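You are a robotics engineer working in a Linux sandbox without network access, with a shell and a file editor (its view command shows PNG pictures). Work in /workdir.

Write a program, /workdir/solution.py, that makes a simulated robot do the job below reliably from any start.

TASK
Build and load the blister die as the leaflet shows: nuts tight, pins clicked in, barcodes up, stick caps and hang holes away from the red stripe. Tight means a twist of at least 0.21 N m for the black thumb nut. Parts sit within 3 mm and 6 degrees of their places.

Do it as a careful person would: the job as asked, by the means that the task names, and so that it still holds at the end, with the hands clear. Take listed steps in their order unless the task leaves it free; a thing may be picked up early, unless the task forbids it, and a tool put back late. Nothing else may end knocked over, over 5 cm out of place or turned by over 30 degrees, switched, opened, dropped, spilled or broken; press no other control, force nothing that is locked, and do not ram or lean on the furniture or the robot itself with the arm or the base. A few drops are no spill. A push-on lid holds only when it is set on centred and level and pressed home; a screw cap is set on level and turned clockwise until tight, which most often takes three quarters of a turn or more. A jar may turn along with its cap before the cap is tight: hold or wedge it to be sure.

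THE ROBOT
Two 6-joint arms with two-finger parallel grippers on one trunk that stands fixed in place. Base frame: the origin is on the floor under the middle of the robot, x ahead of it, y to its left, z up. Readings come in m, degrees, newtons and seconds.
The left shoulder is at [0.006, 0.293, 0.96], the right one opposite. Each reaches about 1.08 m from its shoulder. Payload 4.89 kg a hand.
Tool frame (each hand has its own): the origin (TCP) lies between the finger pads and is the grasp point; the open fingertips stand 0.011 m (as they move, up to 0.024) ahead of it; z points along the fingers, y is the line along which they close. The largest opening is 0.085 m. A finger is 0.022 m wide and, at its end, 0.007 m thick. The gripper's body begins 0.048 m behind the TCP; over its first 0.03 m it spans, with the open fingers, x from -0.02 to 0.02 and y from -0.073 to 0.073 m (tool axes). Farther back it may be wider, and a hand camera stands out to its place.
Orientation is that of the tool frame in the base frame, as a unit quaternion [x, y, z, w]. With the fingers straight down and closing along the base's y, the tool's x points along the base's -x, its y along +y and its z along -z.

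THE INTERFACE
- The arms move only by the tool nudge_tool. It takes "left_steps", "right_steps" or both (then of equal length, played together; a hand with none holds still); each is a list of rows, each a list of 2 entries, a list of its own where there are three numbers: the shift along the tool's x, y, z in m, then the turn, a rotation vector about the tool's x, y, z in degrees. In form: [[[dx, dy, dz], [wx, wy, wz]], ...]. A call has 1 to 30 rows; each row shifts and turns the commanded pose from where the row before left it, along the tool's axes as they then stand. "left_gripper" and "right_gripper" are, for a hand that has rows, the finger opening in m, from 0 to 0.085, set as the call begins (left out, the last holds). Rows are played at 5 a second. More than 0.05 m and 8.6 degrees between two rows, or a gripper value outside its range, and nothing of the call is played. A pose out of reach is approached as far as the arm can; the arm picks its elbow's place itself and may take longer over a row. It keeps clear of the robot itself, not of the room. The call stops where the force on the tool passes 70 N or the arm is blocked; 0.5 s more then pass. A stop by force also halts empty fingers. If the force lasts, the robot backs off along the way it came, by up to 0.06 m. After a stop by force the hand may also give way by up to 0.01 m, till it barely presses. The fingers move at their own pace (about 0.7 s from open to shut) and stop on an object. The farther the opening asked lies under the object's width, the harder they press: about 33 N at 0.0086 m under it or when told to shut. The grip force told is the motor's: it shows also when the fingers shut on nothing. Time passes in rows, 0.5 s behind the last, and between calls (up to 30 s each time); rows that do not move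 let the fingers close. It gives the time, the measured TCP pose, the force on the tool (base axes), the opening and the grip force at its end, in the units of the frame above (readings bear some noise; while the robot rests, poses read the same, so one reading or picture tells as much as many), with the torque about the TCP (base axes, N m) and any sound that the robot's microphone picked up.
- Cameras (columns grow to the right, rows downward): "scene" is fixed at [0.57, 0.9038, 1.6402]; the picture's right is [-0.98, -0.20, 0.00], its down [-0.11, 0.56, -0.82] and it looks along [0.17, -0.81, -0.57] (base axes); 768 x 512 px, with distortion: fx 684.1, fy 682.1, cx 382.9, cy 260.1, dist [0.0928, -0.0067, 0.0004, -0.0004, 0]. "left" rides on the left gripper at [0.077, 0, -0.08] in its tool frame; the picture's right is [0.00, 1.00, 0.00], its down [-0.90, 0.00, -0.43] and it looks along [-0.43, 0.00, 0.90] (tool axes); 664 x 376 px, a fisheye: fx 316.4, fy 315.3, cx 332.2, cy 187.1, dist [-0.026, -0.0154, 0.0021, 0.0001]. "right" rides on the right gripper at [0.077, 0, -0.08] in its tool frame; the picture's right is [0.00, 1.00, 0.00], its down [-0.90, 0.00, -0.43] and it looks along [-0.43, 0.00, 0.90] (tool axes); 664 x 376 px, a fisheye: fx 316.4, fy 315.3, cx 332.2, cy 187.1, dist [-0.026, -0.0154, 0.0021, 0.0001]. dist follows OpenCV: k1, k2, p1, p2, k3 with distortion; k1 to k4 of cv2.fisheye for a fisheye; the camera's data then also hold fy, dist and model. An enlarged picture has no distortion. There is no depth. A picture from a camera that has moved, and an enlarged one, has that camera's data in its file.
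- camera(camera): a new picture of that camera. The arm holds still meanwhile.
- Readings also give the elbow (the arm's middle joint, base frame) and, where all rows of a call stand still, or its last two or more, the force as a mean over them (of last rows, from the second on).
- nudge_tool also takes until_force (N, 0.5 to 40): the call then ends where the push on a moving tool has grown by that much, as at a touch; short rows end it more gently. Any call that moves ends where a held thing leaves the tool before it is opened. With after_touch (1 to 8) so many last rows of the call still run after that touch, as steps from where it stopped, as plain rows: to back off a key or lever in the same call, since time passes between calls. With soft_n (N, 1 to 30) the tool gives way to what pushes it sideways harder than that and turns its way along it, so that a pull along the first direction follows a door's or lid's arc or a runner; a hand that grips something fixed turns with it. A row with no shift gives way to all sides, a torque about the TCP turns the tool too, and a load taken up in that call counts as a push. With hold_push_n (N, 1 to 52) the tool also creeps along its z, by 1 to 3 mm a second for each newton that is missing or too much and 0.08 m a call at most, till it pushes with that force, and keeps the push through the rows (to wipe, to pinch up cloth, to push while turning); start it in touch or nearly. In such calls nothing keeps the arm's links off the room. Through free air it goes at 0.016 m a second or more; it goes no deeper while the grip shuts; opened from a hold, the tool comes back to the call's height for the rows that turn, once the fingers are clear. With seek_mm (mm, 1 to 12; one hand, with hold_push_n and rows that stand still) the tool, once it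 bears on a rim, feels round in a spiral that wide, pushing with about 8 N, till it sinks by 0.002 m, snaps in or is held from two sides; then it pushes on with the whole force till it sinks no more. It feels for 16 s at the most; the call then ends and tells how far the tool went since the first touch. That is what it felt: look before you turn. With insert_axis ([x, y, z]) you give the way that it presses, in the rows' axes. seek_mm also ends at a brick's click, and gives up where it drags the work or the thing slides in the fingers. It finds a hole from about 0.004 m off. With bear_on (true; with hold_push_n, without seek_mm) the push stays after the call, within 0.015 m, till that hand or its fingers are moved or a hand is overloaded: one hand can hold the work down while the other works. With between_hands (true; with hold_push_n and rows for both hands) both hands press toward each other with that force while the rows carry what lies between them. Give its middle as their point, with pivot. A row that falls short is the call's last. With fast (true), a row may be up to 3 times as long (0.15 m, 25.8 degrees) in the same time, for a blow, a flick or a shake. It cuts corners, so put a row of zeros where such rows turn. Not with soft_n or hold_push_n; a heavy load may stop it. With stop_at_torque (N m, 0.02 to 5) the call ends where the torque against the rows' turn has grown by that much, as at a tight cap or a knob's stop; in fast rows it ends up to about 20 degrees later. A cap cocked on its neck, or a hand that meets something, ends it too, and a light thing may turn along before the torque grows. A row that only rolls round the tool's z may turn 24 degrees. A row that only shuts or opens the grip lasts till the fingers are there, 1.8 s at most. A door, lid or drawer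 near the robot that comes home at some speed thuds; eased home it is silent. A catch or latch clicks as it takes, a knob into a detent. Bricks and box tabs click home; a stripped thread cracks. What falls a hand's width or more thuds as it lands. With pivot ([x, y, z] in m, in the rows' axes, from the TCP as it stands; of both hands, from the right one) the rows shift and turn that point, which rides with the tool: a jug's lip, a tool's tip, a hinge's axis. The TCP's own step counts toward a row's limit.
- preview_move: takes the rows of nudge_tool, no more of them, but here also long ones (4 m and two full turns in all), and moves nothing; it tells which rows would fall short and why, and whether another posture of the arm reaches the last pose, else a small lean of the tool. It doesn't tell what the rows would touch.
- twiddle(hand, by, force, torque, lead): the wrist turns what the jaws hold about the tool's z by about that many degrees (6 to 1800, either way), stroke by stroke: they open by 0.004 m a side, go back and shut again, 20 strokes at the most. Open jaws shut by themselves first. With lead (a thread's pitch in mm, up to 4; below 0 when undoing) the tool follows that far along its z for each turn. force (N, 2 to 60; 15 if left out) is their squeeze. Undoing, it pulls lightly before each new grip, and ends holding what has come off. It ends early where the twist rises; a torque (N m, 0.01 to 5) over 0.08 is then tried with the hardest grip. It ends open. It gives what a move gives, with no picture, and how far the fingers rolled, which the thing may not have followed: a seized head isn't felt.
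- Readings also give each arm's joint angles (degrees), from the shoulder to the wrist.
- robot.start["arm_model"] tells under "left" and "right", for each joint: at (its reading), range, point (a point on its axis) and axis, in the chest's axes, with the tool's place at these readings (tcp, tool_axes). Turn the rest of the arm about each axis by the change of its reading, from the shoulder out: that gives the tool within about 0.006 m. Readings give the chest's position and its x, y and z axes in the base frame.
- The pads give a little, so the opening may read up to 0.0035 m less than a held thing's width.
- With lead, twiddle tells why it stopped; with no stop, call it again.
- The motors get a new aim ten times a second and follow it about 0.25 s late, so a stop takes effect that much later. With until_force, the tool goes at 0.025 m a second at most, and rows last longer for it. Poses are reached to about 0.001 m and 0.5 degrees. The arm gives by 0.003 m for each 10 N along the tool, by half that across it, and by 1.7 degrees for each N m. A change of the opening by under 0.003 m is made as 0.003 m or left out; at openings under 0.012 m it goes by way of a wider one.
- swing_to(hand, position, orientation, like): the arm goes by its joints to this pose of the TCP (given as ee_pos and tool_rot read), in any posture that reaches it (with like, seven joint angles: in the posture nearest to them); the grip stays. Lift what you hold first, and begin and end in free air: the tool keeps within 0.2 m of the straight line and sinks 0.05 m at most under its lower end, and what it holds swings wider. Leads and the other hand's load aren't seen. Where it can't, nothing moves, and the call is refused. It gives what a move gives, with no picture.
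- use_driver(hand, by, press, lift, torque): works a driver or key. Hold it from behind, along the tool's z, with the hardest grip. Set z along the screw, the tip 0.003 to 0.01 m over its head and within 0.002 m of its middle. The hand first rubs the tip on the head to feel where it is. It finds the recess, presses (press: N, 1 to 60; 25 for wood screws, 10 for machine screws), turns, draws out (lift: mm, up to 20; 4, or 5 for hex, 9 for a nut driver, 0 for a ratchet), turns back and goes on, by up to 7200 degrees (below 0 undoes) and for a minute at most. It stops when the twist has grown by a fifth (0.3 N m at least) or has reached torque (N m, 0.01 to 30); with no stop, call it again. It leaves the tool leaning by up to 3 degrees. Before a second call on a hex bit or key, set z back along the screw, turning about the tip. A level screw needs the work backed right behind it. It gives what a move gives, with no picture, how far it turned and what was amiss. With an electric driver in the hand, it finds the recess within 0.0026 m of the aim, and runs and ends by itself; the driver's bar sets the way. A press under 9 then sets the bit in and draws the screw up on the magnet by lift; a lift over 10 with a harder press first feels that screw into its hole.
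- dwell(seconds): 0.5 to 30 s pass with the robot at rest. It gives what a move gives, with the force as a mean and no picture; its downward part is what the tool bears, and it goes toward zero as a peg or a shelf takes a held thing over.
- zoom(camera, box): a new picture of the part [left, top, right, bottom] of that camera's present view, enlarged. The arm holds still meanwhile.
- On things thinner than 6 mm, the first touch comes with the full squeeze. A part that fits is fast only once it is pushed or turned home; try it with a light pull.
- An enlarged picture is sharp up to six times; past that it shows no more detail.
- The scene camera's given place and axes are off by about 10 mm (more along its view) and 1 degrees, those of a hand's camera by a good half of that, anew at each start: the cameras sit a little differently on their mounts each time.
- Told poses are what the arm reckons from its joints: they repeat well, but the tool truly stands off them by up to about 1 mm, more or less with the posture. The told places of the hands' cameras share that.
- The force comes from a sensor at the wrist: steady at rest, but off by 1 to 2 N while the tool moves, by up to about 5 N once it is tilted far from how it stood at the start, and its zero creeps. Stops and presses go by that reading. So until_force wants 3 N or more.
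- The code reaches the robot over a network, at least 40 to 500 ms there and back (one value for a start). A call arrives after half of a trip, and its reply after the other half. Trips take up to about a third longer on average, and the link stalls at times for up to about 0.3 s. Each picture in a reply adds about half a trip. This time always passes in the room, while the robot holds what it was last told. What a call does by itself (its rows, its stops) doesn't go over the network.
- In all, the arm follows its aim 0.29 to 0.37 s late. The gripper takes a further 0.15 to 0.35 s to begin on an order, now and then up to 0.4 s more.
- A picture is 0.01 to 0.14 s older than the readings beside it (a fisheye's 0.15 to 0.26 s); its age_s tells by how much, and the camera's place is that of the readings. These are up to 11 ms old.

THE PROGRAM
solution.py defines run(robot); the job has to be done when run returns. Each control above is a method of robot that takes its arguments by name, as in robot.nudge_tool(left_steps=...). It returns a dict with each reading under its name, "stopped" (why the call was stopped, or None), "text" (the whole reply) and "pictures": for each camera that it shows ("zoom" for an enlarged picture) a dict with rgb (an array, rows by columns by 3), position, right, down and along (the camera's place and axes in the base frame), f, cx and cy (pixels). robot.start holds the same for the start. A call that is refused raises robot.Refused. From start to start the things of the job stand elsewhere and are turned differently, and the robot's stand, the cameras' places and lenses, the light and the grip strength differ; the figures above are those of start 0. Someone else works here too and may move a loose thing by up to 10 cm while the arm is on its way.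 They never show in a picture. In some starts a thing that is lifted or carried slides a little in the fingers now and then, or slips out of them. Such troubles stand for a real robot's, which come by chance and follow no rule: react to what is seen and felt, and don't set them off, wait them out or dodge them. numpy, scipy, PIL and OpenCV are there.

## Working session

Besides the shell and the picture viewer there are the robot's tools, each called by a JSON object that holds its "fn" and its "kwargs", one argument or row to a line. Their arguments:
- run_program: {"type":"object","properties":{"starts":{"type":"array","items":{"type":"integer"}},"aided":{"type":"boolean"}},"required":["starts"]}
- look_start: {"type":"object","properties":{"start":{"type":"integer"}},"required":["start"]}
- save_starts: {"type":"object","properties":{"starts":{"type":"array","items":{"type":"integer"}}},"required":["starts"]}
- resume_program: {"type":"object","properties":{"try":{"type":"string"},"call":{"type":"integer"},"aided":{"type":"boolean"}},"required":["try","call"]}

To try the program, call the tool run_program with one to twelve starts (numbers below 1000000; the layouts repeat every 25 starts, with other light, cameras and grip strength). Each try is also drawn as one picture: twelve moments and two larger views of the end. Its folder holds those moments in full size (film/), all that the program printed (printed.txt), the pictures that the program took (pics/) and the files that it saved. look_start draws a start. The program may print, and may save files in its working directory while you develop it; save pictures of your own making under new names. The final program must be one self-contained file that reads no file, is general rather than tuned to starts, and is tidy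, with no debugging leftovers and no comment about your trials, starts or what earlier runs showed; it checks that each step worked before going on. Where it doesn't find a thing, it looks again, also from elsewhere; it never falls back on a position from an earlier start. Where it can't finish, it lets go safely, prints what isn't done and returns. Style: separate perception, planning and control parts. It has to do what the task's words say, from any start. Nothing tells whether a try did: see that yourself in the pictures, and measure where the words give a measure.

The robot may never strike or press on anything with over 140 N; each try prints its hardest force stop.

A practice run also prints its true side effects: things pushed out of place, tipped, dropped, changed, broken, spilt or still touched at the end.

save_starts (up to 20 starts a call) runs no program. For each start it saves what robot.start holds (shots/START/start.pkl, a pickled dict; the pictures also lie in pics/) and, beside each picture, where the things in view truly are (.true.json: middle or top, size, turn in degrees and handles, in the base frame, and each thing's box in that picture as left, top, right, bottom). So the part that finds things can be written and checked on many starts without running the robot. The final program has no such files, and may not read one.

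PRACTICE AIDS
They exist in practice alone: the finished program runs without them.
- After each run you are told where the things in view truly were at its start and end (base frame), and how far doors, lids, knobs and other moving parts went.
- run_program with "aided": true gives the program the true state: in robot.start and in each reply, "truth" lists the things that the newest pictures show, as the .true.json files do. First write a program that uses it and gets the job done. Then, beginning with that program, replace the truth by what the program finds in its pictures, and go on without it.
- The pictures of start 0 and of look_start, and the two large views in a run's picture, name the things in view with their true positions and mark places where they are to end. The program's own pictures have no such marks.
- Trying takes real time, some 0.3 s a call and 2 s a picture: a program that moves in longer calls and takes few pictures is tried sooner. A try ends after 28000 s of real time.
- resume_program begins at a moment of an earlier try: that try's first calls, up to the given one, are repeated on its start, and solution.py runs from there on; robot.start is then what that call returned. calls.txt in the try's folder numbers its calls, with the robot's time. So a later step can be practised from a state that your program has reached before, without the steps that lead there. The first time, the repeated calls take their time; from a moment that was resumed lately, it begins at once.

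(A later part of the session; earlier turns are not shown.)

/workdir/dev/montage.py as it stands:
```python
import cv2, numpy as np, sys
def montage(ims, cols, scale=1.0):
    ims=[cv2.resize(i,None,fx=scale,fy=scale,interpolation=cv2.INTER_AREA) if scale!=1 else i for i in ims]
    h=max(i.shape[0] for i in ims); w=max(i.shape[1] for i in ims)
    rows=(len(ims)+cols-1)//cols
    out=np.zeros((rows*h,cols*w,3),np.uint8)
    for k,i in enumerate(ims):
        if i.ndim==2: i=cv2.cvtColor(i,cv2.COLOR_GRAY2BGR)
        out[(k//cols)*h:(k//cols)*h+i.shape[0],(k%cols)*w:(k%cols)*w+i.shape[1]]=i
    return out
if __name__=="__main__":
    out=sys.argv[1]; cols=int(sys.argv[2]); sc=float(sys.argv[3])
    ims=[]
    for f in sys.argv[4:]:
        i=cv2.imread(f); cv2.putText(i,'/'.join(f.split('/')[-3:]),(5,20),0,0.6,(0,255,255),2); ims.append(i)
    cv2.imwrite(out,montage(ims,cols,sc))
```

{"fn": "run_program", "kwargs": {
  "starts": [0],
  "aided": true
}}

```text
start 0: the program ran to its end; ended at 7 s after 9 calls; force stops 0; side effects: none; picture: runs/004_start0/film.png
truly, at the start (base frame, m): nest board middle [0.942, 0.108, 0.765], turned -98.0 degrees; riser bar middle [0.671, 0.084, 0.752], turned -11.0 degrees; trial blister middle [0.755, -0.412, 0.755], turned -88.0 degrees; trial glue stick middle [0.689, -0.732, 0.752], turned 140.0 degrees; trial card middle [0.982, -0.337, 0.758], turned -78.0 degrees; riser bar middle [0.777, 0.095, 0.752], turned -168.0 degrees; trial blister middle [0.72, -0.588, 0.755], turned 18.0 degrees; trial glue stick middle [0.907, -0.65, 0.752], turned 134.0 degrees; trial card middle [0.919, -0.485, 0.758], turned -62.0 degrees; guide pin middle [0.676, -0.031, 0.746], turned 145.0 degrees; guide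 pin middle [0.787, -0.331, 0.746], turned 34.0 degrees; guide pin middle [0.647, -0.344, 0.746], turned 108.0 degrees; guide pin middle [0.754, -0.106, 0.746], turned -105.0 degrees; guide pin middle [0.729, -0.065, 0.746], turned 152.0 degrees; guide pin middle [0.994, -0.184, 0.746], turned 170.0 degrees; black thumb nut middle [0.797, -0.015, 0.748], turned 172.0 degrees
truly, at the end (base frame, m): nest board middle [0.942, 0.108, 0.765], turned -98.0 degrees; riser bar middle [0.671, 0.084, 0.752], turned -11.0 degrees; trial blister middle [0.755, -0.412, 0.755], turned -88.0 degrees; trial glue stick middle [0.689, -0.732, 0.752], turned 140.0 degrees; trial card middle [0.982, -0.337, 0.758], turned -78.0 degrees; riser bar middle [0.777, 0.095, 0.752], turned -168.0 degrees; trial blister middle [0.72, -0.588, 0.755], turned 18.0 degrees; trial glue stick middle [0.907, -0.65, 0.752], turned 134.0 degrees; trial card middle [0.919, -0.485, 0.758], turned -62.0 degrees; guide pin middle [0.676, -0.031, 0.746], turned 145.0 degrees; guide pin middle [0.787, -0.331, 0.746], turned 34.0 degrees; guide pin middle [0.647, -0.344, 0.746], turned 108.0 degrees; guide pin middle [0.754, -0.106, 0.746], turned -105.0 degrees; guide pin middle [0.729, -0.065, 0.746], turned 152.0 degrees; guide pin middle [0.994, -0.184, 0.746], turned 170.0 degrees; black thumb nut middle [0.797, -0.015, 0.748], turned 172.0 degrees
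[160.0, -180.0]
chest position: [0.0001, -0.0, 0.9599]
chest axes: [[1.0, 0.0001, -0.0001], [-0.0001, 1.0, 0.0], [0.0001, 0.0, 1.0]]
dict_keys(['stopped', 'text', 'time', 'left_ee_pos', 'left_tool_rot', 'left_wrist_force', 'left_ft_torque', 'left_grip_width', 'left_finger_force', 'left_joint angles', 'left_elbow', 'right_ee_pos', 'right_tool_rot', 'right_wrist_force', 'right_ft_torque', 'right_grip_width', 'right_finger_force', 'right_joint angles', 'right_elbow', "right joints allow a turn about the tool's z of", 'chest position', 'chest axes', 'truth', 'pictures'])
taken
dict_keys(['stopped', 'text', 'taken', 'truth', 'pictures'])
{'position': array([ 0.754 , -0.1696,  1.0813]), 'right': array([0.0024, 1.    , 0.0045]), 'down': array([ 0.5692, -0.0051,  0.8222]), 'along': array([ 8.222e-01,  6.000e-04, -5.692e-01]), 'f': 597.3, 'cx': 337.7, 'cy': 349.8, 'age_s': 0.176, 'rgb': (664, 664, 3)}
{'position': array([ 0.7539, -0.1696,  1.0813]), 'right': array([0.0024, 1.    , 0.0045]), 'down': array([ 0.5693, -0.0051,  0.8221]), 'along': array([ 8.222e-01,  6.000e-04, -5.693e-01]), 'f': 1282.3, 'cx': 673.0, 'cy': 970.0, 'age_s': 0.193, 'rgb': (664, 664, 3)}
{'position': array([ 0.7539, -0.1696,  1.0813]), 'right': array([0.0024, 1.    , 0.0045]), 'down': array([ 0.5693, -0.0051,  0.8221]), 'along': array([ 8.221e-01,  5.000e-04, -5.693e-01]), 'f': 1295.8, 'cx': 10.3, 'cy': 973.9, 'age_s': 0.179, 'rgb': (664, 664, 3)}
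{'position': array([ 0.754 , -0.1696,  1.0813]), 'right': array([0.0024, 1.    , 0.0045]), 'down': array([ 0.5693, -0.0051,  0.8221]), 'along': array([ 8.221e-01,  5.000e-04, -5.693e-01]), 'f': 1474.4, 'cx': 674.4, 'cy': 446.5, 'age_s': 0.163, 'rgb': (664, 664, 3)}
{'position': array([ 0.754 , -0.1696,  1.0813]), 'right': array([0.0024, 1.    , 0.0045]), 'down': array([ 0.5693, -0.0051,  0.8221]), 'along': array([ 8.221e-01,  5.000e-04, -5.693e-01]), 'f': 1484.7, 'cx': 10.4, 'cy': 446.9, 'age_s': 0.17, 'rgb': (664, 664, 3)}
{'position': array([ 0.7539, -0.1696,  1.0813]), 'right': array([0.0024, 1.    , 0.0045]), 'down': array([ 0.5693, -0.0051,  0.8221]), 'along': array([ 8.221e-01,  5.000e-04, -5.693e-01]), 'f': 1381.3, 'cx': 673.7, 'cy': -106.0, 'age_s': 0.167, 'rgb': (664, 664, 3)}
{'position': array([ 0.754 , -0.1696,  1.0813]), 'right': array([0.0024, 1.    , 0.0045]), 'down': array([ 0.5693, -0.0051,  0.8221]), 'along': array([ 8.221e-01,  6.000e-04, -5.693e-01]), 'f': 1392.9, 'cx': 10.4, 'cy': -107.8, 'age_s': 0.174, 'rgb': (664, 664, 3)}
```

```bash
cd /workdir; head -40 runs/004_start0/printed.txt; ls runs/004_start0/pics; python3 - <<'EOF'
import cv2,glob,sys
sys.path.insert(0,'dev')
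from montage import montage
fs=sorted(glob.glob('runs/004_start0/pics/*zoom.png'))
ims=[cv2.rotate(cv2.imread(f),cv2.ROTATE_180) for f in fs]
cv2.imwrite('out/a.png',montage([ims[i] for i in (6,5,4,3,2,1)],2,0.9))
cv2.imwrite('out/b.png',montage([ims[0],cv2.rotate(cv2.imread(sorted(glob.glob('runs/004_start0/pics/*right.png'))[-1]),cv2.ROTATE_180)],2))
EOF
```

```text
go right [ 0.86 -0.17  1.05] -> [0.8603, -0.1701, 1.0503] None [9.5, 35.2, 0.0, 69.0, 133.5, 94.6, 8.6] []
time: 3.3
left_ee_pos: [0.5572, 0.0658, 1.0633]
left_tool_rot: [-0.001, 1.0, 0.0, 0.0]
left_wrist_force: [0.3, 0.1, -0.4]
left_ft_torque: [-0.03, 0.04, -0.01]
left_grip_width: 0.0853
left_finger_force: 0.1
left_joint angles: [22.8, 14.9, 0.0, 84.7, 99.6, 90.0, 22.9]
left_elbow: [0.158, 0.3707, 1.3712]
right_ee_pos: [0.8603, -0.1701, 1.0503]
right_tool_rot: [0.002, 0.967, 0.001, 0.256]
right_wrist_force: [-1.7, -0.8, -0.4]
right_ft_torque: [0.09, -0.19, 0.08]
right_grip_width: 0.0853
right_finger_force: 0.0
right_joint angles: [9.5, 35.2, 0.0, 69.0, 133.5, 94.6, 8.6]
right_elbow: [0.3, -0.3729, 1.3071]
right joints allow a turn about the tool's z of: [160.0, -180.0]
chest position: [0.0001, -0.0, 0.9599]
chest axes: [[1.0, 0.0001, -0.0001], [-0.0001, 1.0, 0.0], [0.0001, 0.0, 1.0]]
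dict_keys(['stopped', 'text', 'time', 'left_ee_pos', 'left_tool_rot', 'left_wrist_force', 'left_ft_torque', 'left_grip_width', 'left_finger_force', 'left_joint angles', 'left_elbow', 'right_ee_pos', 'right_tool_rot', 'right_wrist_force', 'right_ft_torque', 'right_grip_width', 'right_finger_force', 'right_joint angles', 'right_elbow', "right joints allow a turn about the tool's z of", 'chest position', 'chest axes', 'truth', 'pictures'])
taken
dict_keys(['stopped', 'text', 'taken', 'truth', 'pictures'])
{'position': array([ 0.754 , -0.1696,  1.0813]), 'right': array([0.0024, 1.    , 0.0045]), 'down': array([ 0.5692, -0.0051,  0.8222]), 'along': array([ 8.222e-01,  6.000e-04, -5.692e-01]), 'f': 597.3, 'cx': 337.7, 'cy': 349.8, 'age_s': 0.176, 'rgb': (664, 664, 3)}
{'position': array([ 0.7539, -0.1696,  1.0813]), 'right': array([0.0024, 1.    , 0.0045]), 'down': array([ 0.5693, -0.0051,  0.8221]), 'along': array([ 8.222e-01,  6.000e-04, -5.693e-01]), 'f': 1282.3, 'cx': 673.0, 'cy': 970.0, 'age_s': 0.193, 'rgb': (664, 664, 3)}
{'position': array([ 0.7539, -0.1696,  1.0813]), 'right': array([0.0024, 1.    , 0.0045]), 'down': array([ 0.5693, -0.0051,  0.8221]), 'along': array([ 8.221e-01,  5.000e-04, -5.693e-01]), 'f': 1295.8, 'cx': 10.3, 'cy': 973.9, 'age_s': 0.179, 'rgb': (664, 664, 3)}
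{'position': array([ 0.754 , -0.1696,  1.0813]), 'right': array([0.0024, 1.    , 0.0045]), 'down': array([ 0.5693, -0.0051,  0.8221]), 'along': array([ 8.221e-01,  5.000e-04, -5.693e-01]), 'f': 1474.4, 'cx': 674.4, 'cy': 446.5, 'age_s': 0.163, 'rgb': (664, 664, 3)}
{'position': array([ 0.754 , -0.1696,  1.0813]), 'right': array([0.0024, 1.    , 0.0045]), 'down': array([ 0.5693, -0.0051,  0.8221]), 'along': array([ 8.221e-01,  5.000e-04, -5.693e-01]), 'f': 1484.7, 'cx': 10.4, 'cy': 446.9, 'age_s': 0.17, 'rgb': (664, 664, 3)}
{'position': array([ 0.7539, -0.1696,  1.0813]), 'right': array([0.0024, 1.    , 0.0045]), 'down': array([ 0.5693, -0.0051,  0.8221]), 'along': array([ 8.221e-01,  5.000e-04, -5.693e-01]), 'f': 1381.3, 'cx': 673.7, 'cy': -106.0, 'age_s': 0.167, 'rgb': (664, 664, 3)}
{'position': array([ 0.754 , -0.1696,  1.0813]), 'right': array([0.0024, 1.    , 0.0045]), 'down': array([ 0.5693, -0.0051,  0.8221]), 'along': array([ 8.221e-01,  6.000e-04, -5.693e-01]), 'f': 1392.9, 'cx': 10.4, 'cy': -107.8, 'age_s': 0.174, 'rgb': (664, 664, 3)}
000_left.json
000_left.png
000_right.json
000_right.png
000_scene.json
000_scene.png
002_right.json
002_right.png
003_zoom.json
003_zoom.png
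004_zoom.json
004_zoom.png
005_zoom.json
005_zoom.png
006_zoom.json
006_zoom.png
008_zoom.json
008_zoom.png
009_zoom.json
009_zoom.png
010_zoom.json
010_zoom.png
```

View /workdir/out/b.png

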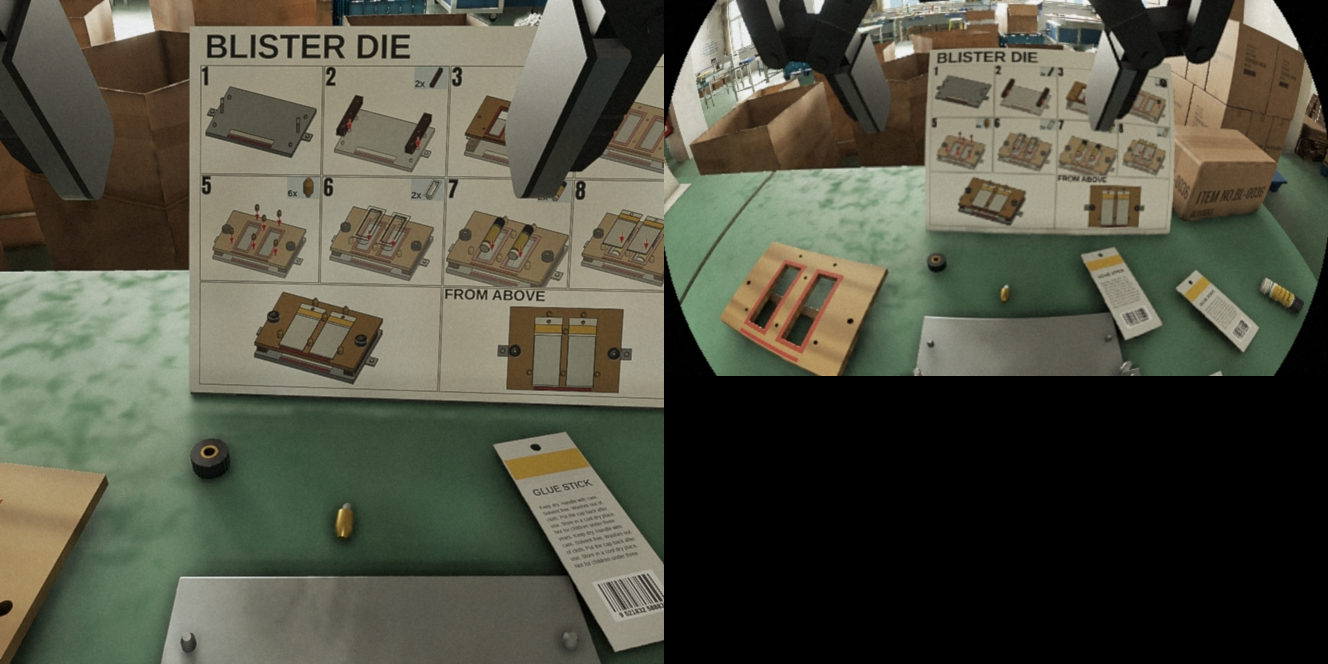

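```bash
cd /workdir; cat > dev/base0.py <<'EOF'
import numpy as np, cv2, pickle
from scipy.spatial.transform import Rotation as Rot
DOWN=np.array([[-1,0,0],[0,1,0],[0,0,-1.]])
def Rz(a): return Rot.from_euler('z',a,degrees=True).as_matrix()
def Ry(a): return Rot.from_euler('y',a,degrees=True).as_matrix()
def Rx(a): return Rot.from_euler('x',a,degrees=True).as_matrix()
class B:
    def __init__(s,r):
        s.r=r; s.last=r.start
        s.intr={h:r.start['pictures'][h] for h in ('left','right')}
    def pose(s,h): return np.array(s.last[h+'_ee_pos']),Rot.from_quat(s.last[h+'_tool_rot']).as_matrix()
    def go(s,h,p,R,grip=None,step=0.04,**kw):
        p0,R0=s.pose(h); p=np.array(p,float)
        rv=Rot.from_matrix(R0.T@R).as_rotvec(degrees=True)
        n=int(max(1,np.ceil(np.linalg.norm(p-p0)/step),np.ceil(np.linalg.norm(rv)/8)))
        rows=[];Rc=R0
        for i in range(n):
            rows.append([list(map(float,Rc.T@(p-p0)/n)),list(map(float,rv/n))]); Rc=Rc@Rot.from_rotvec(rv/n,degrees=True).as_matrix()
        a={h+'_steps':rows}
        if grip is not None: a[h+'_gripper']=grip
        s.last=s.r.nudge_tool(**a,**kw)
        print('go',h,np.round(p,4),'->',s.last[h+'_ee_pos'],s.last['stopped'],s.last[h+'_joint angles'],s.last[h+'_wrist_force'],s.last[h+'_grip_width'])
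        return s.last
    def px(s,h,P):
        p,R=s.pose(h); c=p+R@np.array([0.077,0,-0.08])
        A=np.array([R@np.array(v) for v in ([0,1,0],[-.9026,0,-.4305],[-.4305,0,.9026])])
        q=A@(np.array(P)-c); r=np.hypot(q[0],q[1]); th=np.arctan2(r,q[2]); I=s.intr[h]; k=I['dist']
        d=th*(1+k[0]*th**2+k[1]*th**4+k[2]*th**6+k[3]*th**8)
        return I['cx']+I['f']*d*q[0]/max(r,1e-9), I['cy']+I['fy']*d*q[1]/max(r,1e-9)
    def zoom(s,h,P,half,name):
        u,v=s.px(h,P); box=[int(max(0,u-half)),int(max(0,v-half)),int(min(664,u+half)),int(min(376,v+half))]
        r=s.r.zoom(camera=h,box=box); p=r['pictures']['zoom']
        cv2.imwrite(name+'.png',p['rgb'][::-1,::-1,::-1]); pickle.dump(p,open(name+'.pkl','wb'))
        print(name,box,r['text'][:80],p['f'],p['cx'],p['cy'])
        return p
EOF
cat dev/base0.py > solution.py; cat >> solution.py <<'EOF'
def run(robot):
    b=B(robot)
    b.go('right',[0.93,-0.225,1.10],Ry(-45)@DOWN,grip=0.085)
    robot.camera(camera='right')
    for j,(x,z) in enumerate([(1.22,0.93),(1.18,0.85),(1.14,0.78)]):
        for i,y in enumerate((-0.13,-0.32)):
            b.zoom('right',[x,y,z],55,f'L{j}{i}')
    b.go('right',[0.80,-0.22,1.0],DOWN)
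    b.go('right',[0.80,-0.22,0.90],DOWN)
    robot.camera(camera='right')
    b.zoom('right',[0.85,-0.2,0.75],150,'base')
    b.zoom('right',[0.787,-0.331,0.746],30,'pin1')
    b.zoom('right',[0.754,-0.106,0.746],30,'pin2')
    b.go('right',[0.70,-0.22,0.85],DOWN)
    b.zoom('right',[0.70,-0.22,0.75],170,'strip')
    b.go('right',[0.70,-0.42,0.85],DOWN)
    b.zoom('right',[0.755,-0.412,0.755],100,'blister')
    b.go('right',[0.66,-0.344,0.78],DOWN)
    b.zoom('right',[0.647,-0.344,0.746],45,'pin3')
    b.go('right',[0.66,-0.344,0.9],DOWN)
    b.go('right',[0.87,-0.65,0.86],DOWN)
    b.zoom('right',[0.907,-0.65,0.752],80,'stick')
    b.go('right',[0.87,-0.485,0.86],DOWN)
    b.zoom('right',[0.919,-0.485,0.752],110,'card')
EOF
```

```text
(no output)
```

{"fn": "run_program", "kwargs": {
  "starts": [0]
}}

```text
start 0: the program ran to its end; ended at 28 s after 25 calls; force stops 0; side effects: none; picture: runs/005_start0/film.png
truly, at the start (base frame, m): nest board middle [0.942, 0.108, 0.765], turned -98.0 degrees; riser bar middle [0.671, 0.084, 0.752], turned -11.0 degrees; trial blister middle [0.755, -0.412, 0.755], turned -88.0 degrees; trial glue stick middle [0.689, -0.732, 0.752], turned 140.0 degrees; trial card middle [0.982, -0.337, 0.758], turned -78.0 degrees; riser bar middle [0.777, 0.095, 0.752], turned -168.0 degrees; trial blister middle [0.72, -0.588, 0.755], turned 18.0 degrees; trial glue stick middle [0.907, -0.65, 0.752], turned 134.0 degrees; trial card middle [0.919, -0.485, 0.758], turned -62.0 degrees; guide pin middle [0.676, -0.031, 0.746], turned 145.0 degrees; guide pin middle [0.787, -0.331, 0.746], turned 34.0 degrees; guide pin middle [0.647, -0.344, 0.746], turned 108.0 degrees; guide pin middle [0.754, -0.106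, 0.746], turned -105.0 degrees; guide pin middle [0.729, -0.065, 0.746], turned 152.0 degrees; guide pin middle [0.994, -0.184, 0.746], turned 170.0 degrees; black thumb nut middle [0.797, -0.015, 0.748], turned 172.0 degrees
truly, at the end (base frame, m): nest board middle [0.942, 0.108, 0.765], turned -98.0 degrees; riser bar middle [0.671, 0.084, 0.752], turned -11.0 degrees; trial blister middle [0.755, -0.412, 0.755], turned -88.0 degrees; trial glue stick middle [0.689, -0.732, 0.752], turned 140.0 degrees; trial card middle [0.982, -0.337, 0.758], turned -78.0 degrees; riser bar middle [0.777, 0.095, 0.752], turned -168.0 degrees; trial blister middle [0.72, -0.588, 0.755], turned 18.0 degrees; trial glue stick middle [0.907, -0.65, 0.752], turned 134.0 degrees; trial card middle [0.919, -0.485, 0.758], turned -62.0 degrees; guide pin middle [0.676, -0.031, 0.746], turned 145.0 degrees; guide pin middle [0.787, -0.331, 0.746], turned 34.0 degrees; guide pin middle [0.647, -0.344, 0.746], turned 108.0 degrees; guide pin middle [0.754, -0.106, 0.746], turned -105.0 degrees; guide pin middle [0.729, -0.065, 0.746], turned 152.0 degrees; guide pin middle [0.994, -0.184, 0.746], turned 170.0 degrees; black thumb nut middle [0.797, -0.015, 0.748], turned 172.0 degrees
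go right [ 0.93  -0.225  1.1  ] -> [0.9303, -0.2265, 1.1007] None [4.9, 38.0, 0.0, 65.8, 148.6, 93.5, 3.7] [-2.8, -0.1, -0.7] 0.0853
L00 [346, 111, 456, 221] 5.51 times; it has an f, cx and cy of its own 1744.4 -76.5 460.4
L01 [210, 111, 320, 221] 5.53 times; it has an f, cx and cy of its own 1748.5 731.0 460.4
L10 [345, 48, 455, 158] 5.06 times; it has an f, cx and cy of its own 1601.6 -58.1 811.9
L11 [210, 48, 320, 158] 5.07 times; it has an f, cx and cy of its own 1603.3 718.6 812.1
L20 [344, 0, 454, 103] 4.55 times; it has an f, cx and cy of its own 1438.7 -39.0 1057.9
L21 [211, 0, 321, 104] 4.52 times; it has an f, cx and cy of its own 1429.1 696.7 1050.1
go right [ 0.8  -0.22  1.  ] -> [0.7994, -0.2203, 0.9999] None [5.1, 38.5, 0.0, 58.9, 97.5, 90.1, 5.0] [0.0, -0.1, -0.4] 0.0853
go right [ 0.8  -0.22  0.9 ] -> [0.8003, -0.2202, 0.8998] None [5.1, 42.3, 0.0, 67.4, 109.7, 90.0, 5.0] [0.3, 0.4, -0.8] 0.0853
base [206, 55, 506, 355] 1.74 times; it has an f, cx and cy of its own 551.5 267.8 282.9
pin1 [166, 104, 226, 164] 7.83 times; it has an f, cx and cy of its own 2477.0 1514.3 801.6
pin2 [445, 65, 505, 125] 7.50 times; it has an f, cx and cy of its own 2374.1 -901.7 1135.4
go right [ 0.7  -0.22  0.85] -> [0.7009, -0.2188, 0.8493] None [5.9, 33.6, 0.0, 90.9, 124.6, 90.0, 5.9] [0.4, 0.3, 0.1] 0.0853
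strip [160, 3, 500, 343] 1.47 times; it has an f, cx and cy of its own 464.6 337.6 367.7
go right [ 0.7  -0.42  0.85] -> [0.6987, -0.4196, 0.8504] None [-12.1, 29.9, 0.0, 97.2, 127.1, 89.9, -12.2] [0.2, 0.4, -0.3] 0.0853
blister [242, 151, 442, 351] 2.85 times; it has an f, cx and cy of its own 901.9 296.4 110.9
go right [ 0.66  -0.344  0.78 ] -> [0.6603, -0.3439, 0.7801] None [-5.5, 33.0, 0.0, 105.6, 138.5, 90.2, -5.0] [0.1, 0.2, -0.7] 0.0853
pin3 [287, 162, 377, 252] 7.22 times; it has an f, cx and cy of its own 2283.0 333.4 183.4
go right [ 0.66  -0.344  0.9  ] -> [0.6602, -0.3441, 0.8996] None [-5.6, 22.2, 0.0, 100.5, 122.6, 90.1, -5.6] [0.3, 0.4, -0.6] 0.0853
go right [ 0.87 -0.65  0.86] -> [0.8704, -0.6496, 0.859] None [-25.1, 56.0, 0.0, 48.2, 104.1, 89.7, -25.2] [-0.2, 0.2, -0.4] 0.0853
stick [250, 138, 410, 298] 3.86 times; it has an f, cx and cy of its own 1222.2 341.7 199.2
go right [ 0.87  -0.485  0.86 ] -> [0.8701, -0.4858, 0.86] None [-14.2, 51.0, 0.0, 57.8, 108.8, 89.9, -14.2] [0.1, 0.0, -0.6] 0.0853
card [223, 122, 443, 342] 2.61 times; it has an f, cx and cy of its own 824.3 329.1 187.6
```

```bash
cd /workdir; ls runs/005_start0; python3 dev/montage.py out/a.png 2 1 runs/005_start0/L{0,1,2}{0,1}.png; python3 dev/montage.py out/b.png 3 0.9 runs/005_start0/{base,pin1,pin2,strip,blister,pin3,stick,card}.png
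```

```text
L00.pkl
L00.png
L01.pkl
L01.png
L10.pkl
L10.png
L11.pkl
L11.png
L20.pkl
L20.png
L21.pkl
L21.png
base.pkl
base.png
blister.pkl
blister.png
calls.txt
card.pkl
card.png
film
film.png
pics
pin1.pkl
pin1.png
pin2.pkl
pin2.png
pin3.pkl
pin3.png
printed.txt
solution.py
stick.pkl
stick.png
strip.pkl
strip.png
```

View /workdir/out/a.png

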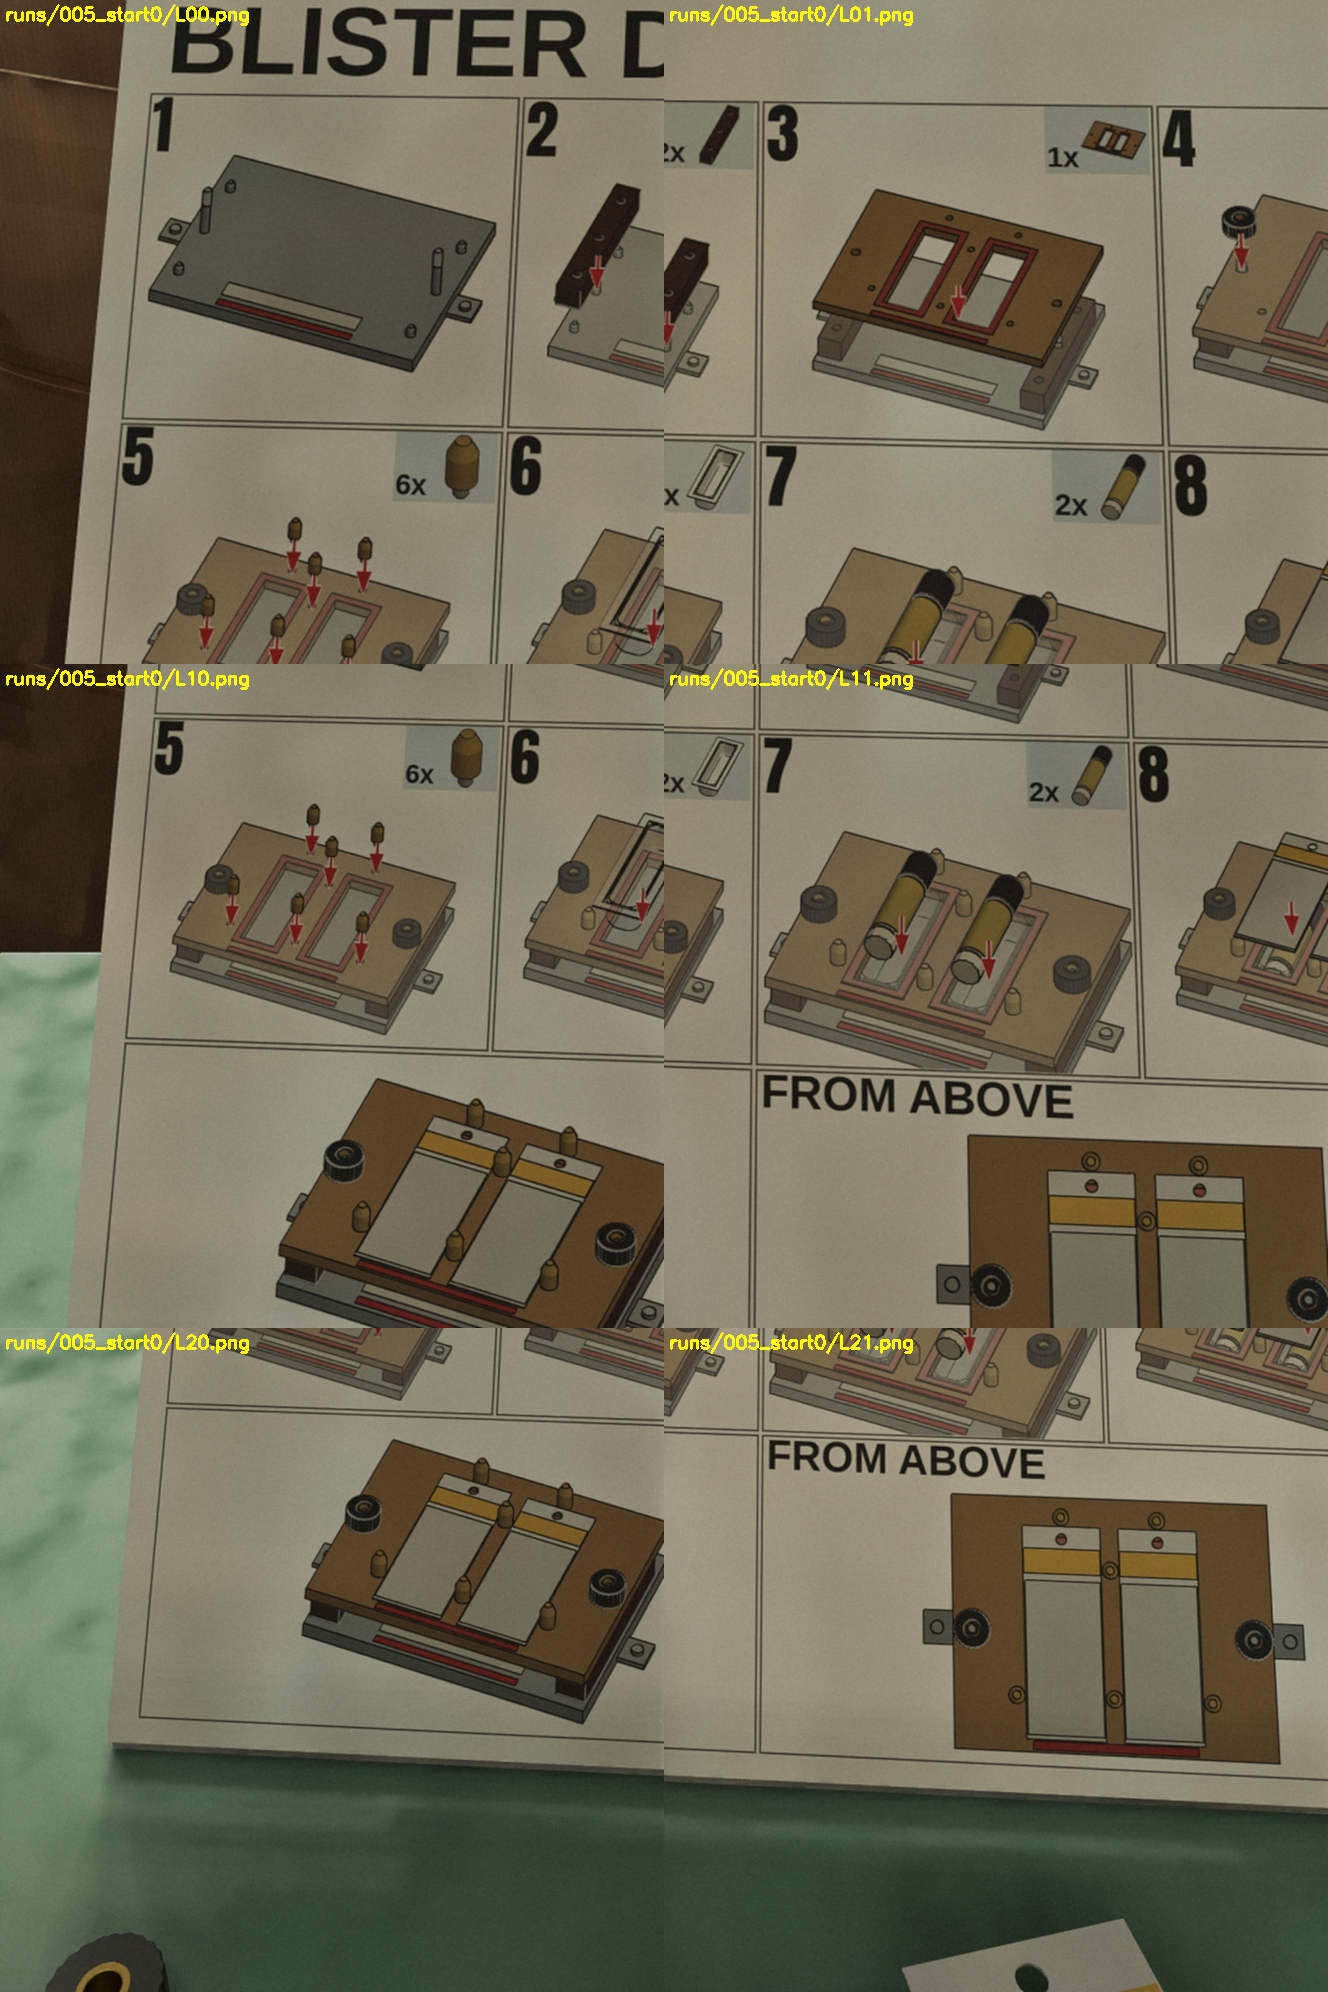

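View /workdir/out/b.png

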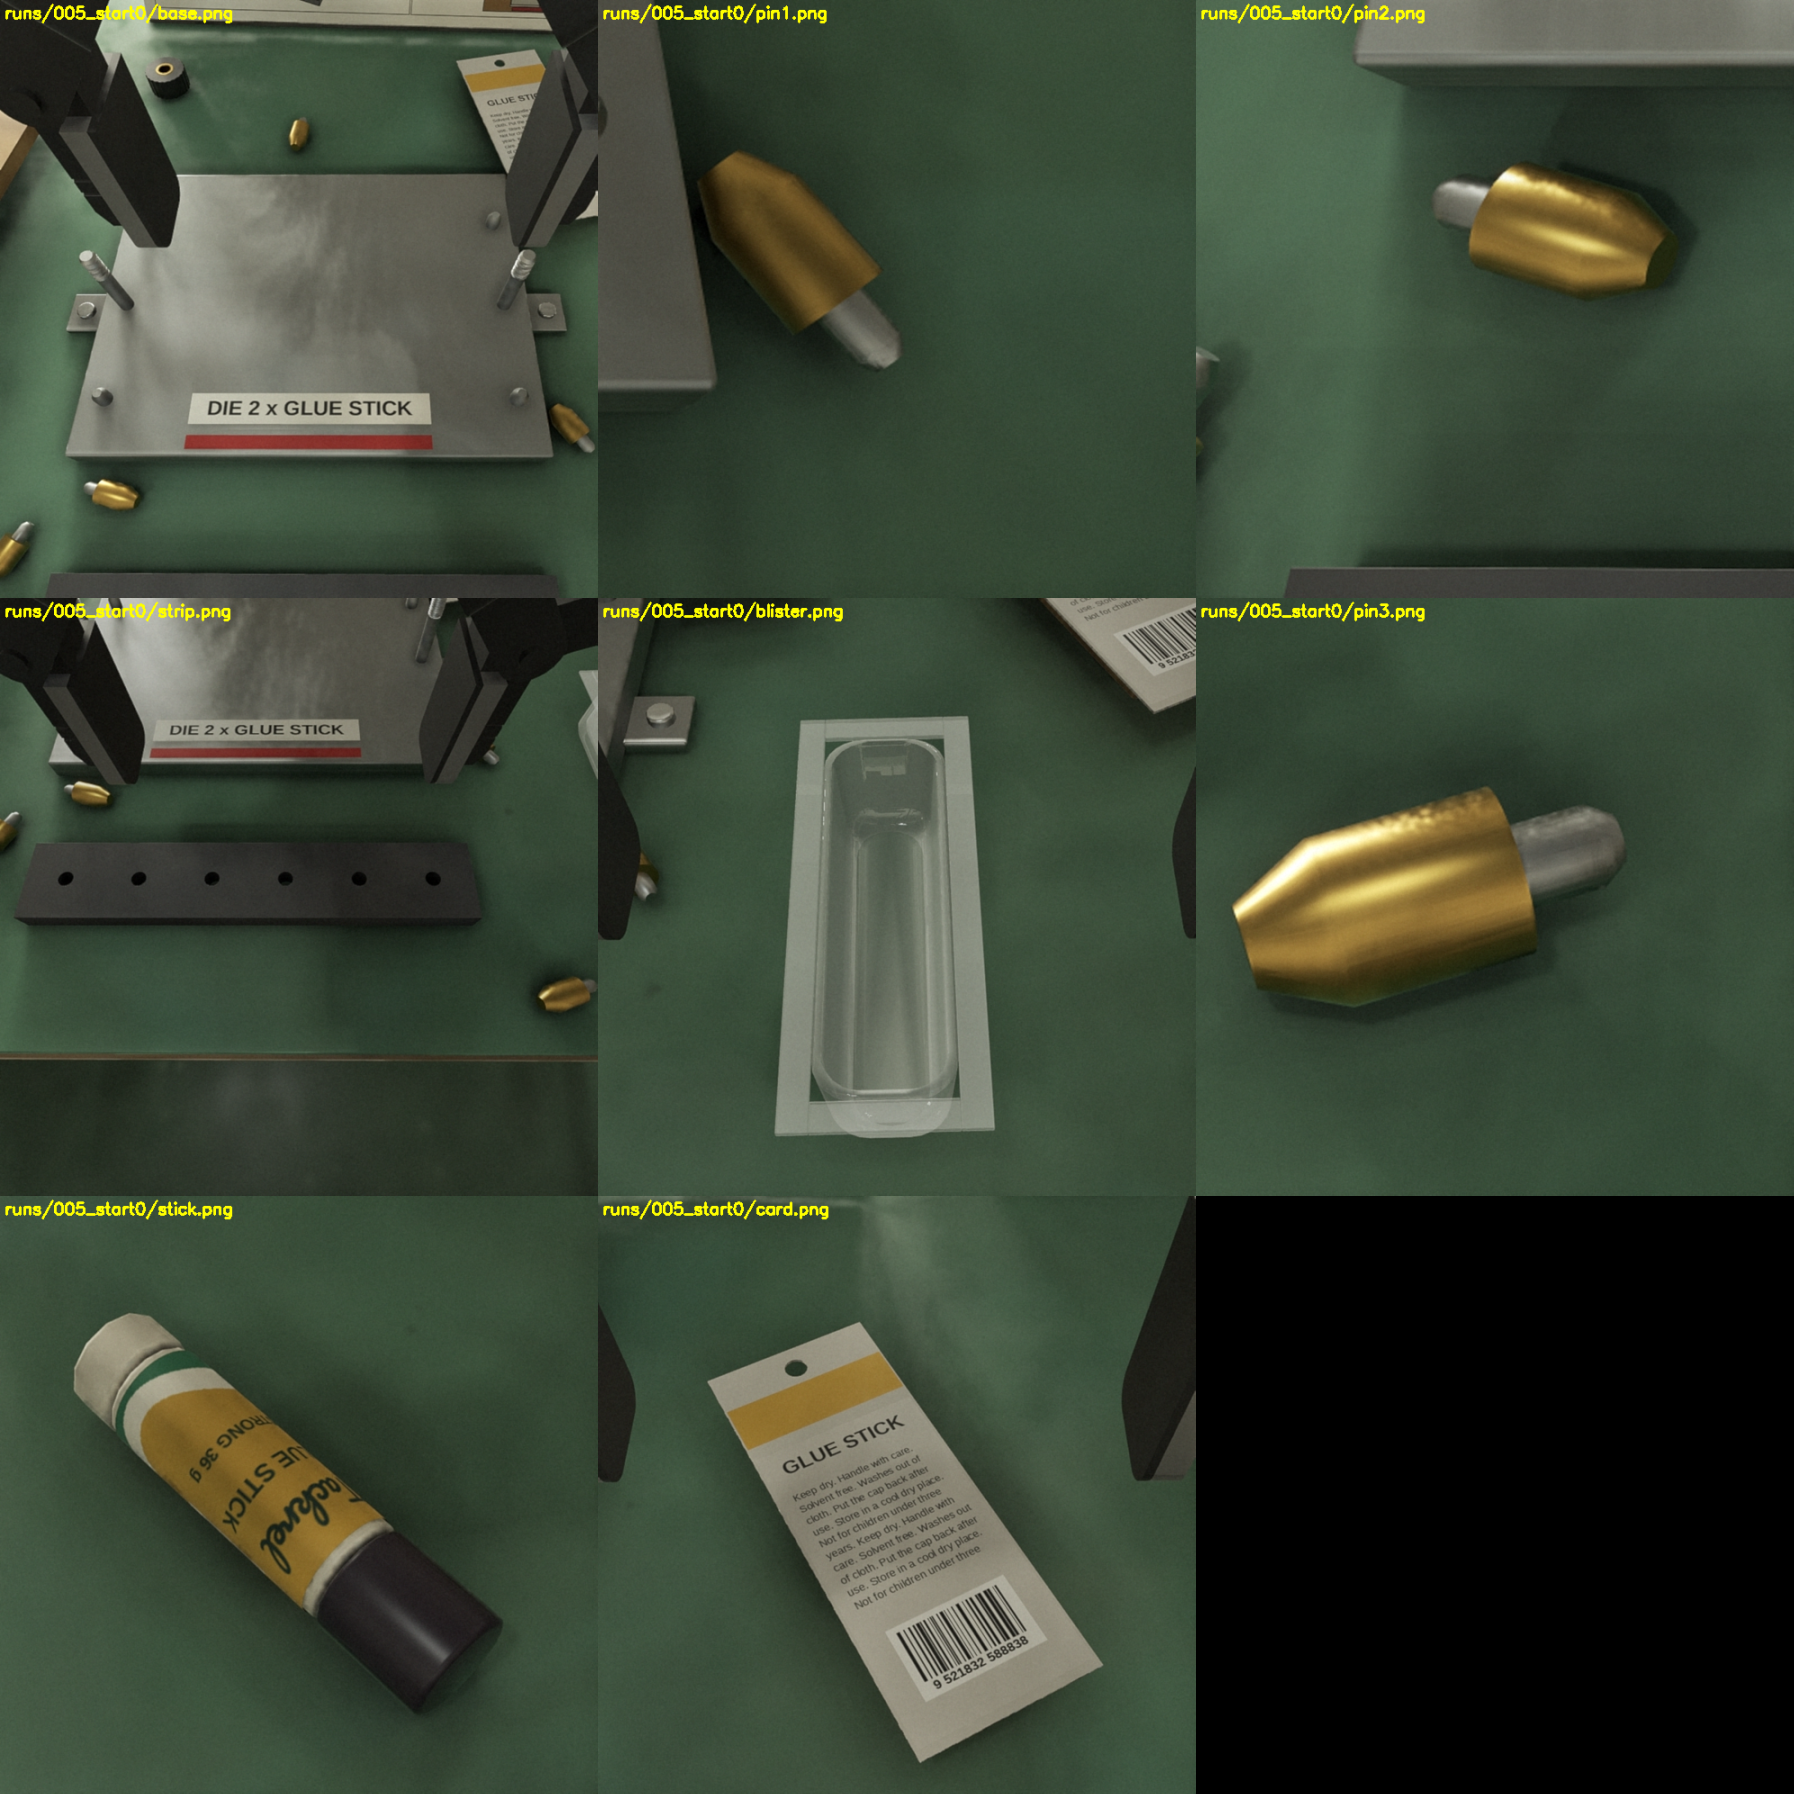

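```bash
cd /workdir; cat > dev/kin0.py <<'EOF'
import numpy as np, json, pickle
from scipy.spatial.transform import Rotation as Rot
DOWN=np.array([[-1,0,0],[0,1,0],[0,0,-1.]])
def Rz(a): return Rot.from_euler('z',a,degrees=True).as_matrix()
def Ry(a): return Rot.from_euler('y',a,degrees=True).as_matrix()
def Rx(a): return Rot.from_euler('x',a,degrees=True).as_matrix()
def ik(h,p,R):
    s=1 if h=='right' else -1
    B=np.array([0.06,-0.42*s,0.96]); z=R[:,2]
    W=np.array(p)-0.242*z-B
    d=np.hypot(W[0],W[1]); a=np.arctan2(W[1],W[0])-s*np.arcsin(0.134/d)
    u=np.array([np.cos(a),np.sin(a),0]); n=np.array([-u[1],u[0],0])
    e=np.cross(z,n); e/=np.linalg.norm(e)
    w1=W-0.1*e
    L=np.hypot(w1@u,w1[2])
    x=-R[:,0]
    j6=s*np.degrees(np.arctan2(np.cross(e,x)@z,e@x))
    return L,j6,np.degrees(a)*s
def things(s):
    seen={}
    for c in ('scene','left','right'):
        for t in json.load(open(f'/workdir/shots/{s}/pics/000_{c}.true.json'))['things']:
            seen[(t['name'],tuple(t['centre']))]=t
    return list(seen.values())
if __name__=="__main__":
    print(ik('right',[0.8603,-0.1701,1.0503],Ry(-30)@DOWN), ik('left',[0.5571,0.0655,1.0635],DOWN))
    for s in range(25):
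        T=things(s)
        b=[t for t in T if t['name']=='nest board'][0]
        out=[]
        for h in ('right','left'):
            for tilt in (0,15,30,45):
                R=Rz(b['yaw']+90)@Ry(-tilt)@DOWN
                out.append('%.3f'%ik(h,np.array(b['centre'])+[0,0,0.015],R)[0])
            out.append('|')
        far=lambda n:' '.join('%.2f'%np.hypot(t['centre'][0]-0.06,t['centre'][1]+0.42) for t in T if t['name']==n)
        print(s,b['centre'][:2],b['yaw'],*out,'ris',far('riser bar'),'pins',far('guide pin'),'nut',far('black thumb nut'),'| c',far('trial card'),'b',far('trial blister'),'s',far('trial glue stick'))
EOF
python3 dev/kin0.py
```

```text
(np.float64(0.6727326081011912), np.float64(8.271065109467342), np.float64(9.52867219853351)) (np.float64(0.604201063326085), np.float64(22.816014622949762), np.float64(22.816014622949762))
0 [0.942, 0.108] -98.0 0.921 0.874 0.837 0.816 | 0.828 0.768 0.720 0.691 | ris 0.79 0.88 pins 0.73 0.73 0.59 0.76 0.76 0.96 nut 0.84 | c 0.93 0.86 b 0.70 0.68 s 0.70 0.88
1 [0.91, 0.158] -101.0 0.921 0.878 0.845 0.827 | 0.782 0.720 0.671 0.641 | ris 0.79 0.90 pins 0.80 0.79 0.85 0.70 0.75 0.82 nut 0.72 | c 0.90 0.85 b 0.67 0.68 s 0.70 0.74
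2 [0.838, 0.086] -97.0 0.821 0.774 0.738 0.718 | 0.739 0.679 0.632 0.605 | ris 0.73 0.81 pins 0.95 0.75 0.63 0.88 0.59 0.70 nut 0.72 | c 0.83 0.91 b 0.64 0.69 s 0.68 0.79
3 [0.901, 0.131] -91.0 0.899 0.848 0.809 0.786 | 0.782 0.723 0.677 0.649 | ris 0.87 0.84 pins 0.71 0.78 0.91 0.79 0.93 0.72 nut 0.83 | c 0.87 0.79 b 0.71 0.89 s 0.59 0.69
4 [0.869, 0.079] -90.0 0.843 0.791 0.751 0.727 | 0.770 0.713 0.669 0.643 | ris 0.77 0.86 pins 0.59 0.70 0.72 0.77 0.79 0.95 nut 0.70 | c 0.84 0.84 b 0.61 0.66 s 0.89 0.77
5 [0.89, 0.103] -116.0 0.874 0.842 0.818 0.806 | 0.781 0.719 0.669 0.638 | ris 0.77 0.91 pins 0.68 0.83 0.89 0.67 0.69 0.55 nut 0.79 | c 0.88 0.92 b 0.61 0.88 s 0.68 0.65
6 [0.866, 0.151] -93.0 0.881 0.833 0.796 0.775 | 0.742 0.682 0.635 0.607 | ris 0.78 0.85 pins 0.56 0.73 0.67 0.78 0.56 0.78 nut 0.84 | c 0.88 0.88 b 0.68 0.64 s 0.78 0.82
7 [0.871, 0.089] -93.0 0.850 0.800 0.761 0.740 | 0.768 0.710 0.664 0.637 | ris 0.78 0.84 pins 0.78 0.58 0.88 0.90 0.61 0.65 nut 0.70 | c 0.79 0.81 b 0.62 0.92 s 0.70 0.80
8 [0.874, 0.121] -78.0 0.870 0.813 0.768 0.742 | 0.759 0.707 0.667 0.645 | ris 0.81 0.87 pins 0.77 0.89 0.97 0.68 0.73 0.89 nut 0.76 | c 0.81 0.90 b 0.63 0.59 s 0.79 0.63
9 [0.943, 0.153] -108.0 0.946 0.908 0.878 0.862 | 0.815 0.753 0.704 0.673 | ris 0.81 0.82 pins 0.74 0.74 0.92 0.61 0.71 0.66 nut 0.71 | c 0.85 0.87 b 0.94 0.64 s 0.72 0.76
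10 [0.891, 0.03] -74.0 0.838 0.778 0.730 0.701 | 0.811 0.764 0.729 0.710 | ris 0.70 0.82 pins 0.74 0.86 0.66 0.71 0.58 0.65 nut 0.68 | c 0.79 0.82 b 0.62 0.64 s 0.74 0.91
11 [0.894, 0.079] -87.0 0.865 0.811 0.768 0.744 | 0.793 0.738 0.694 0.669 | ris 0.69 0.86 pins 0.76 0.95 0.66 0.89 0.75 0.58 nut 0.97 | c 0.85 0.82 b 0.67 0.61 s 0.69 0.75
12 [0.851, 0.06] -90.0 0.818 0.765 0.725 0.702 | 0.761 0.705 0.661 0.636 | ris 0.82 0.72 pins 0.66 0.76 0.79 0.88 0.92 0.66 nut 0.69 | c 0.73 0.81 b 0.85 0.59 s 0.72 0.61
13 [0.862, 0.141] -100.0 0.872 0.829 0.795 0.777 | 0.741 0.680 0.631 0.602 | ris 0.83 0.78 pins 0.90 0.68 0.95 0.87 0.66 0.87 nut 0.86 | c 0.79 0.77 b 0.60 0.58 s 0.70 0.77
14 [0.855, 0.101] -86.0 0.843 0.790 0.748 0.724 | 0.749 0.693 0.650 0.625 | ris 0.81 0.75 pins 0.71 0.59 0.83 0.54 0.91 0.77 nut 0.66 | c 0.85 0.89 b 0.69 0.68 s 0.79 0.89
15 [0.879, 0.154] -74.0 0.893 0.835 0.790 0.762 | 0.753 0.702 0.663 0.641 | ris 0.75 0.81 pins 0.76 0.89 0.70 0.70 0.67 0.68 nut 0.71 | c 0.85 0.84 b 0.60 0.68 s 0.83 0.67
16 [0.949, 0.132] -74.0 0.940 0.881 0.834 0.805 | 0.827 0.776 0.737 0.715 | ris 0.82 0.89 pins 0.76 0.69 0.77 0.63 0.72 0.92 nut 0.84 | c 0.84 0.94 b 0.68 0.67 s 0.69 0.70
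17 [0.911, 0.154] -93.0 0.920 0.871 0.833 0.812 | 0.784 0.724 0.677 0.649 | ris 0.81 0.95 pins 0.73 0.73 0.83 0.80 0.73 0.86 nut 0.83 | c 0.87 0.88 b 0.70 0.72 s 0.83 0.60
18 [1.007, 0.114] -95.0 0.981 0.931 0.891 0.868 | 0.888 0.828 0.781 0.752 | ris 0.91 0.94 pins 0.76 0.64 1.02 0.88 0.78 0.66 nut 0.79 | c 0.92 0.91 b 0.75 0.76 s 0.88 0.69
19 [0.924, 0.145] -79.0 0.926 0.869 0.824 0.797 | 0.799 0.745 0.703 0.679 | ris 0.82 0.84 pins 0.81 0.75 0.85 0.59 0.97 0.91 nut 0.75 | c 0.90 0.86 b 0.71 0.67 s 0.66 0.91
20 [0.846, 0.103] -75.0 0.837 0.779 0.733 0.705 | 0.739 0.690 0.653 0.633 | ris 0.75 0.82 pins 0.80 0.86 0.88 0.70 0.59 0.90 nut 0.70 | c 0.83 0.85 b 0.62 0.67 s 0.85 0.75
21 [0.89, 0.151] -79.0 0.901 0.844 0.800 0.774 | 0.765 0.711 0.669 0.645 | ris 0.78 0.88 pins 0.93 0.98 0.94 0.77 0.64 0.72 nut 0.83 | c 0.81 0.93 b 0.67 0.86 s 0.67 0.71
22 [0.964, 0.096] -78.0 0.934 0.876 0.830 0.802 | 0.853 0.801 0.760 0.737 | ris 0.83 0.93 pins 0.89 1.03 0.60 0.60 0.62 0.73 nut 0.80 | c 0.94 0.92 b 0.76 0.73 s 0.63 0.85
23 [0.923, 0.148] -94.0 0.926 0.878 0.840 0.819 | 0.797 0.737 0.690 0.661 | ris 0.82 0.92 pins 0.84 0.72 0.84 0.72 0.79 0.61 nut 0.92 | c 0.89 0.88 b 0.97 0.71 s 0.69 0.78
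24 [0.862, 0.068] -103.0 0.832 0.788 0.754 0.736 | 0.768 0.707 0.659 0.630 | ris 0.79 0.76 pins 0.68 0.94 0.64 0.85 0.61 0.53 nut 0.64 | c 0.83 0.84 b 0.65 0.88 s 0.69 0.65
```

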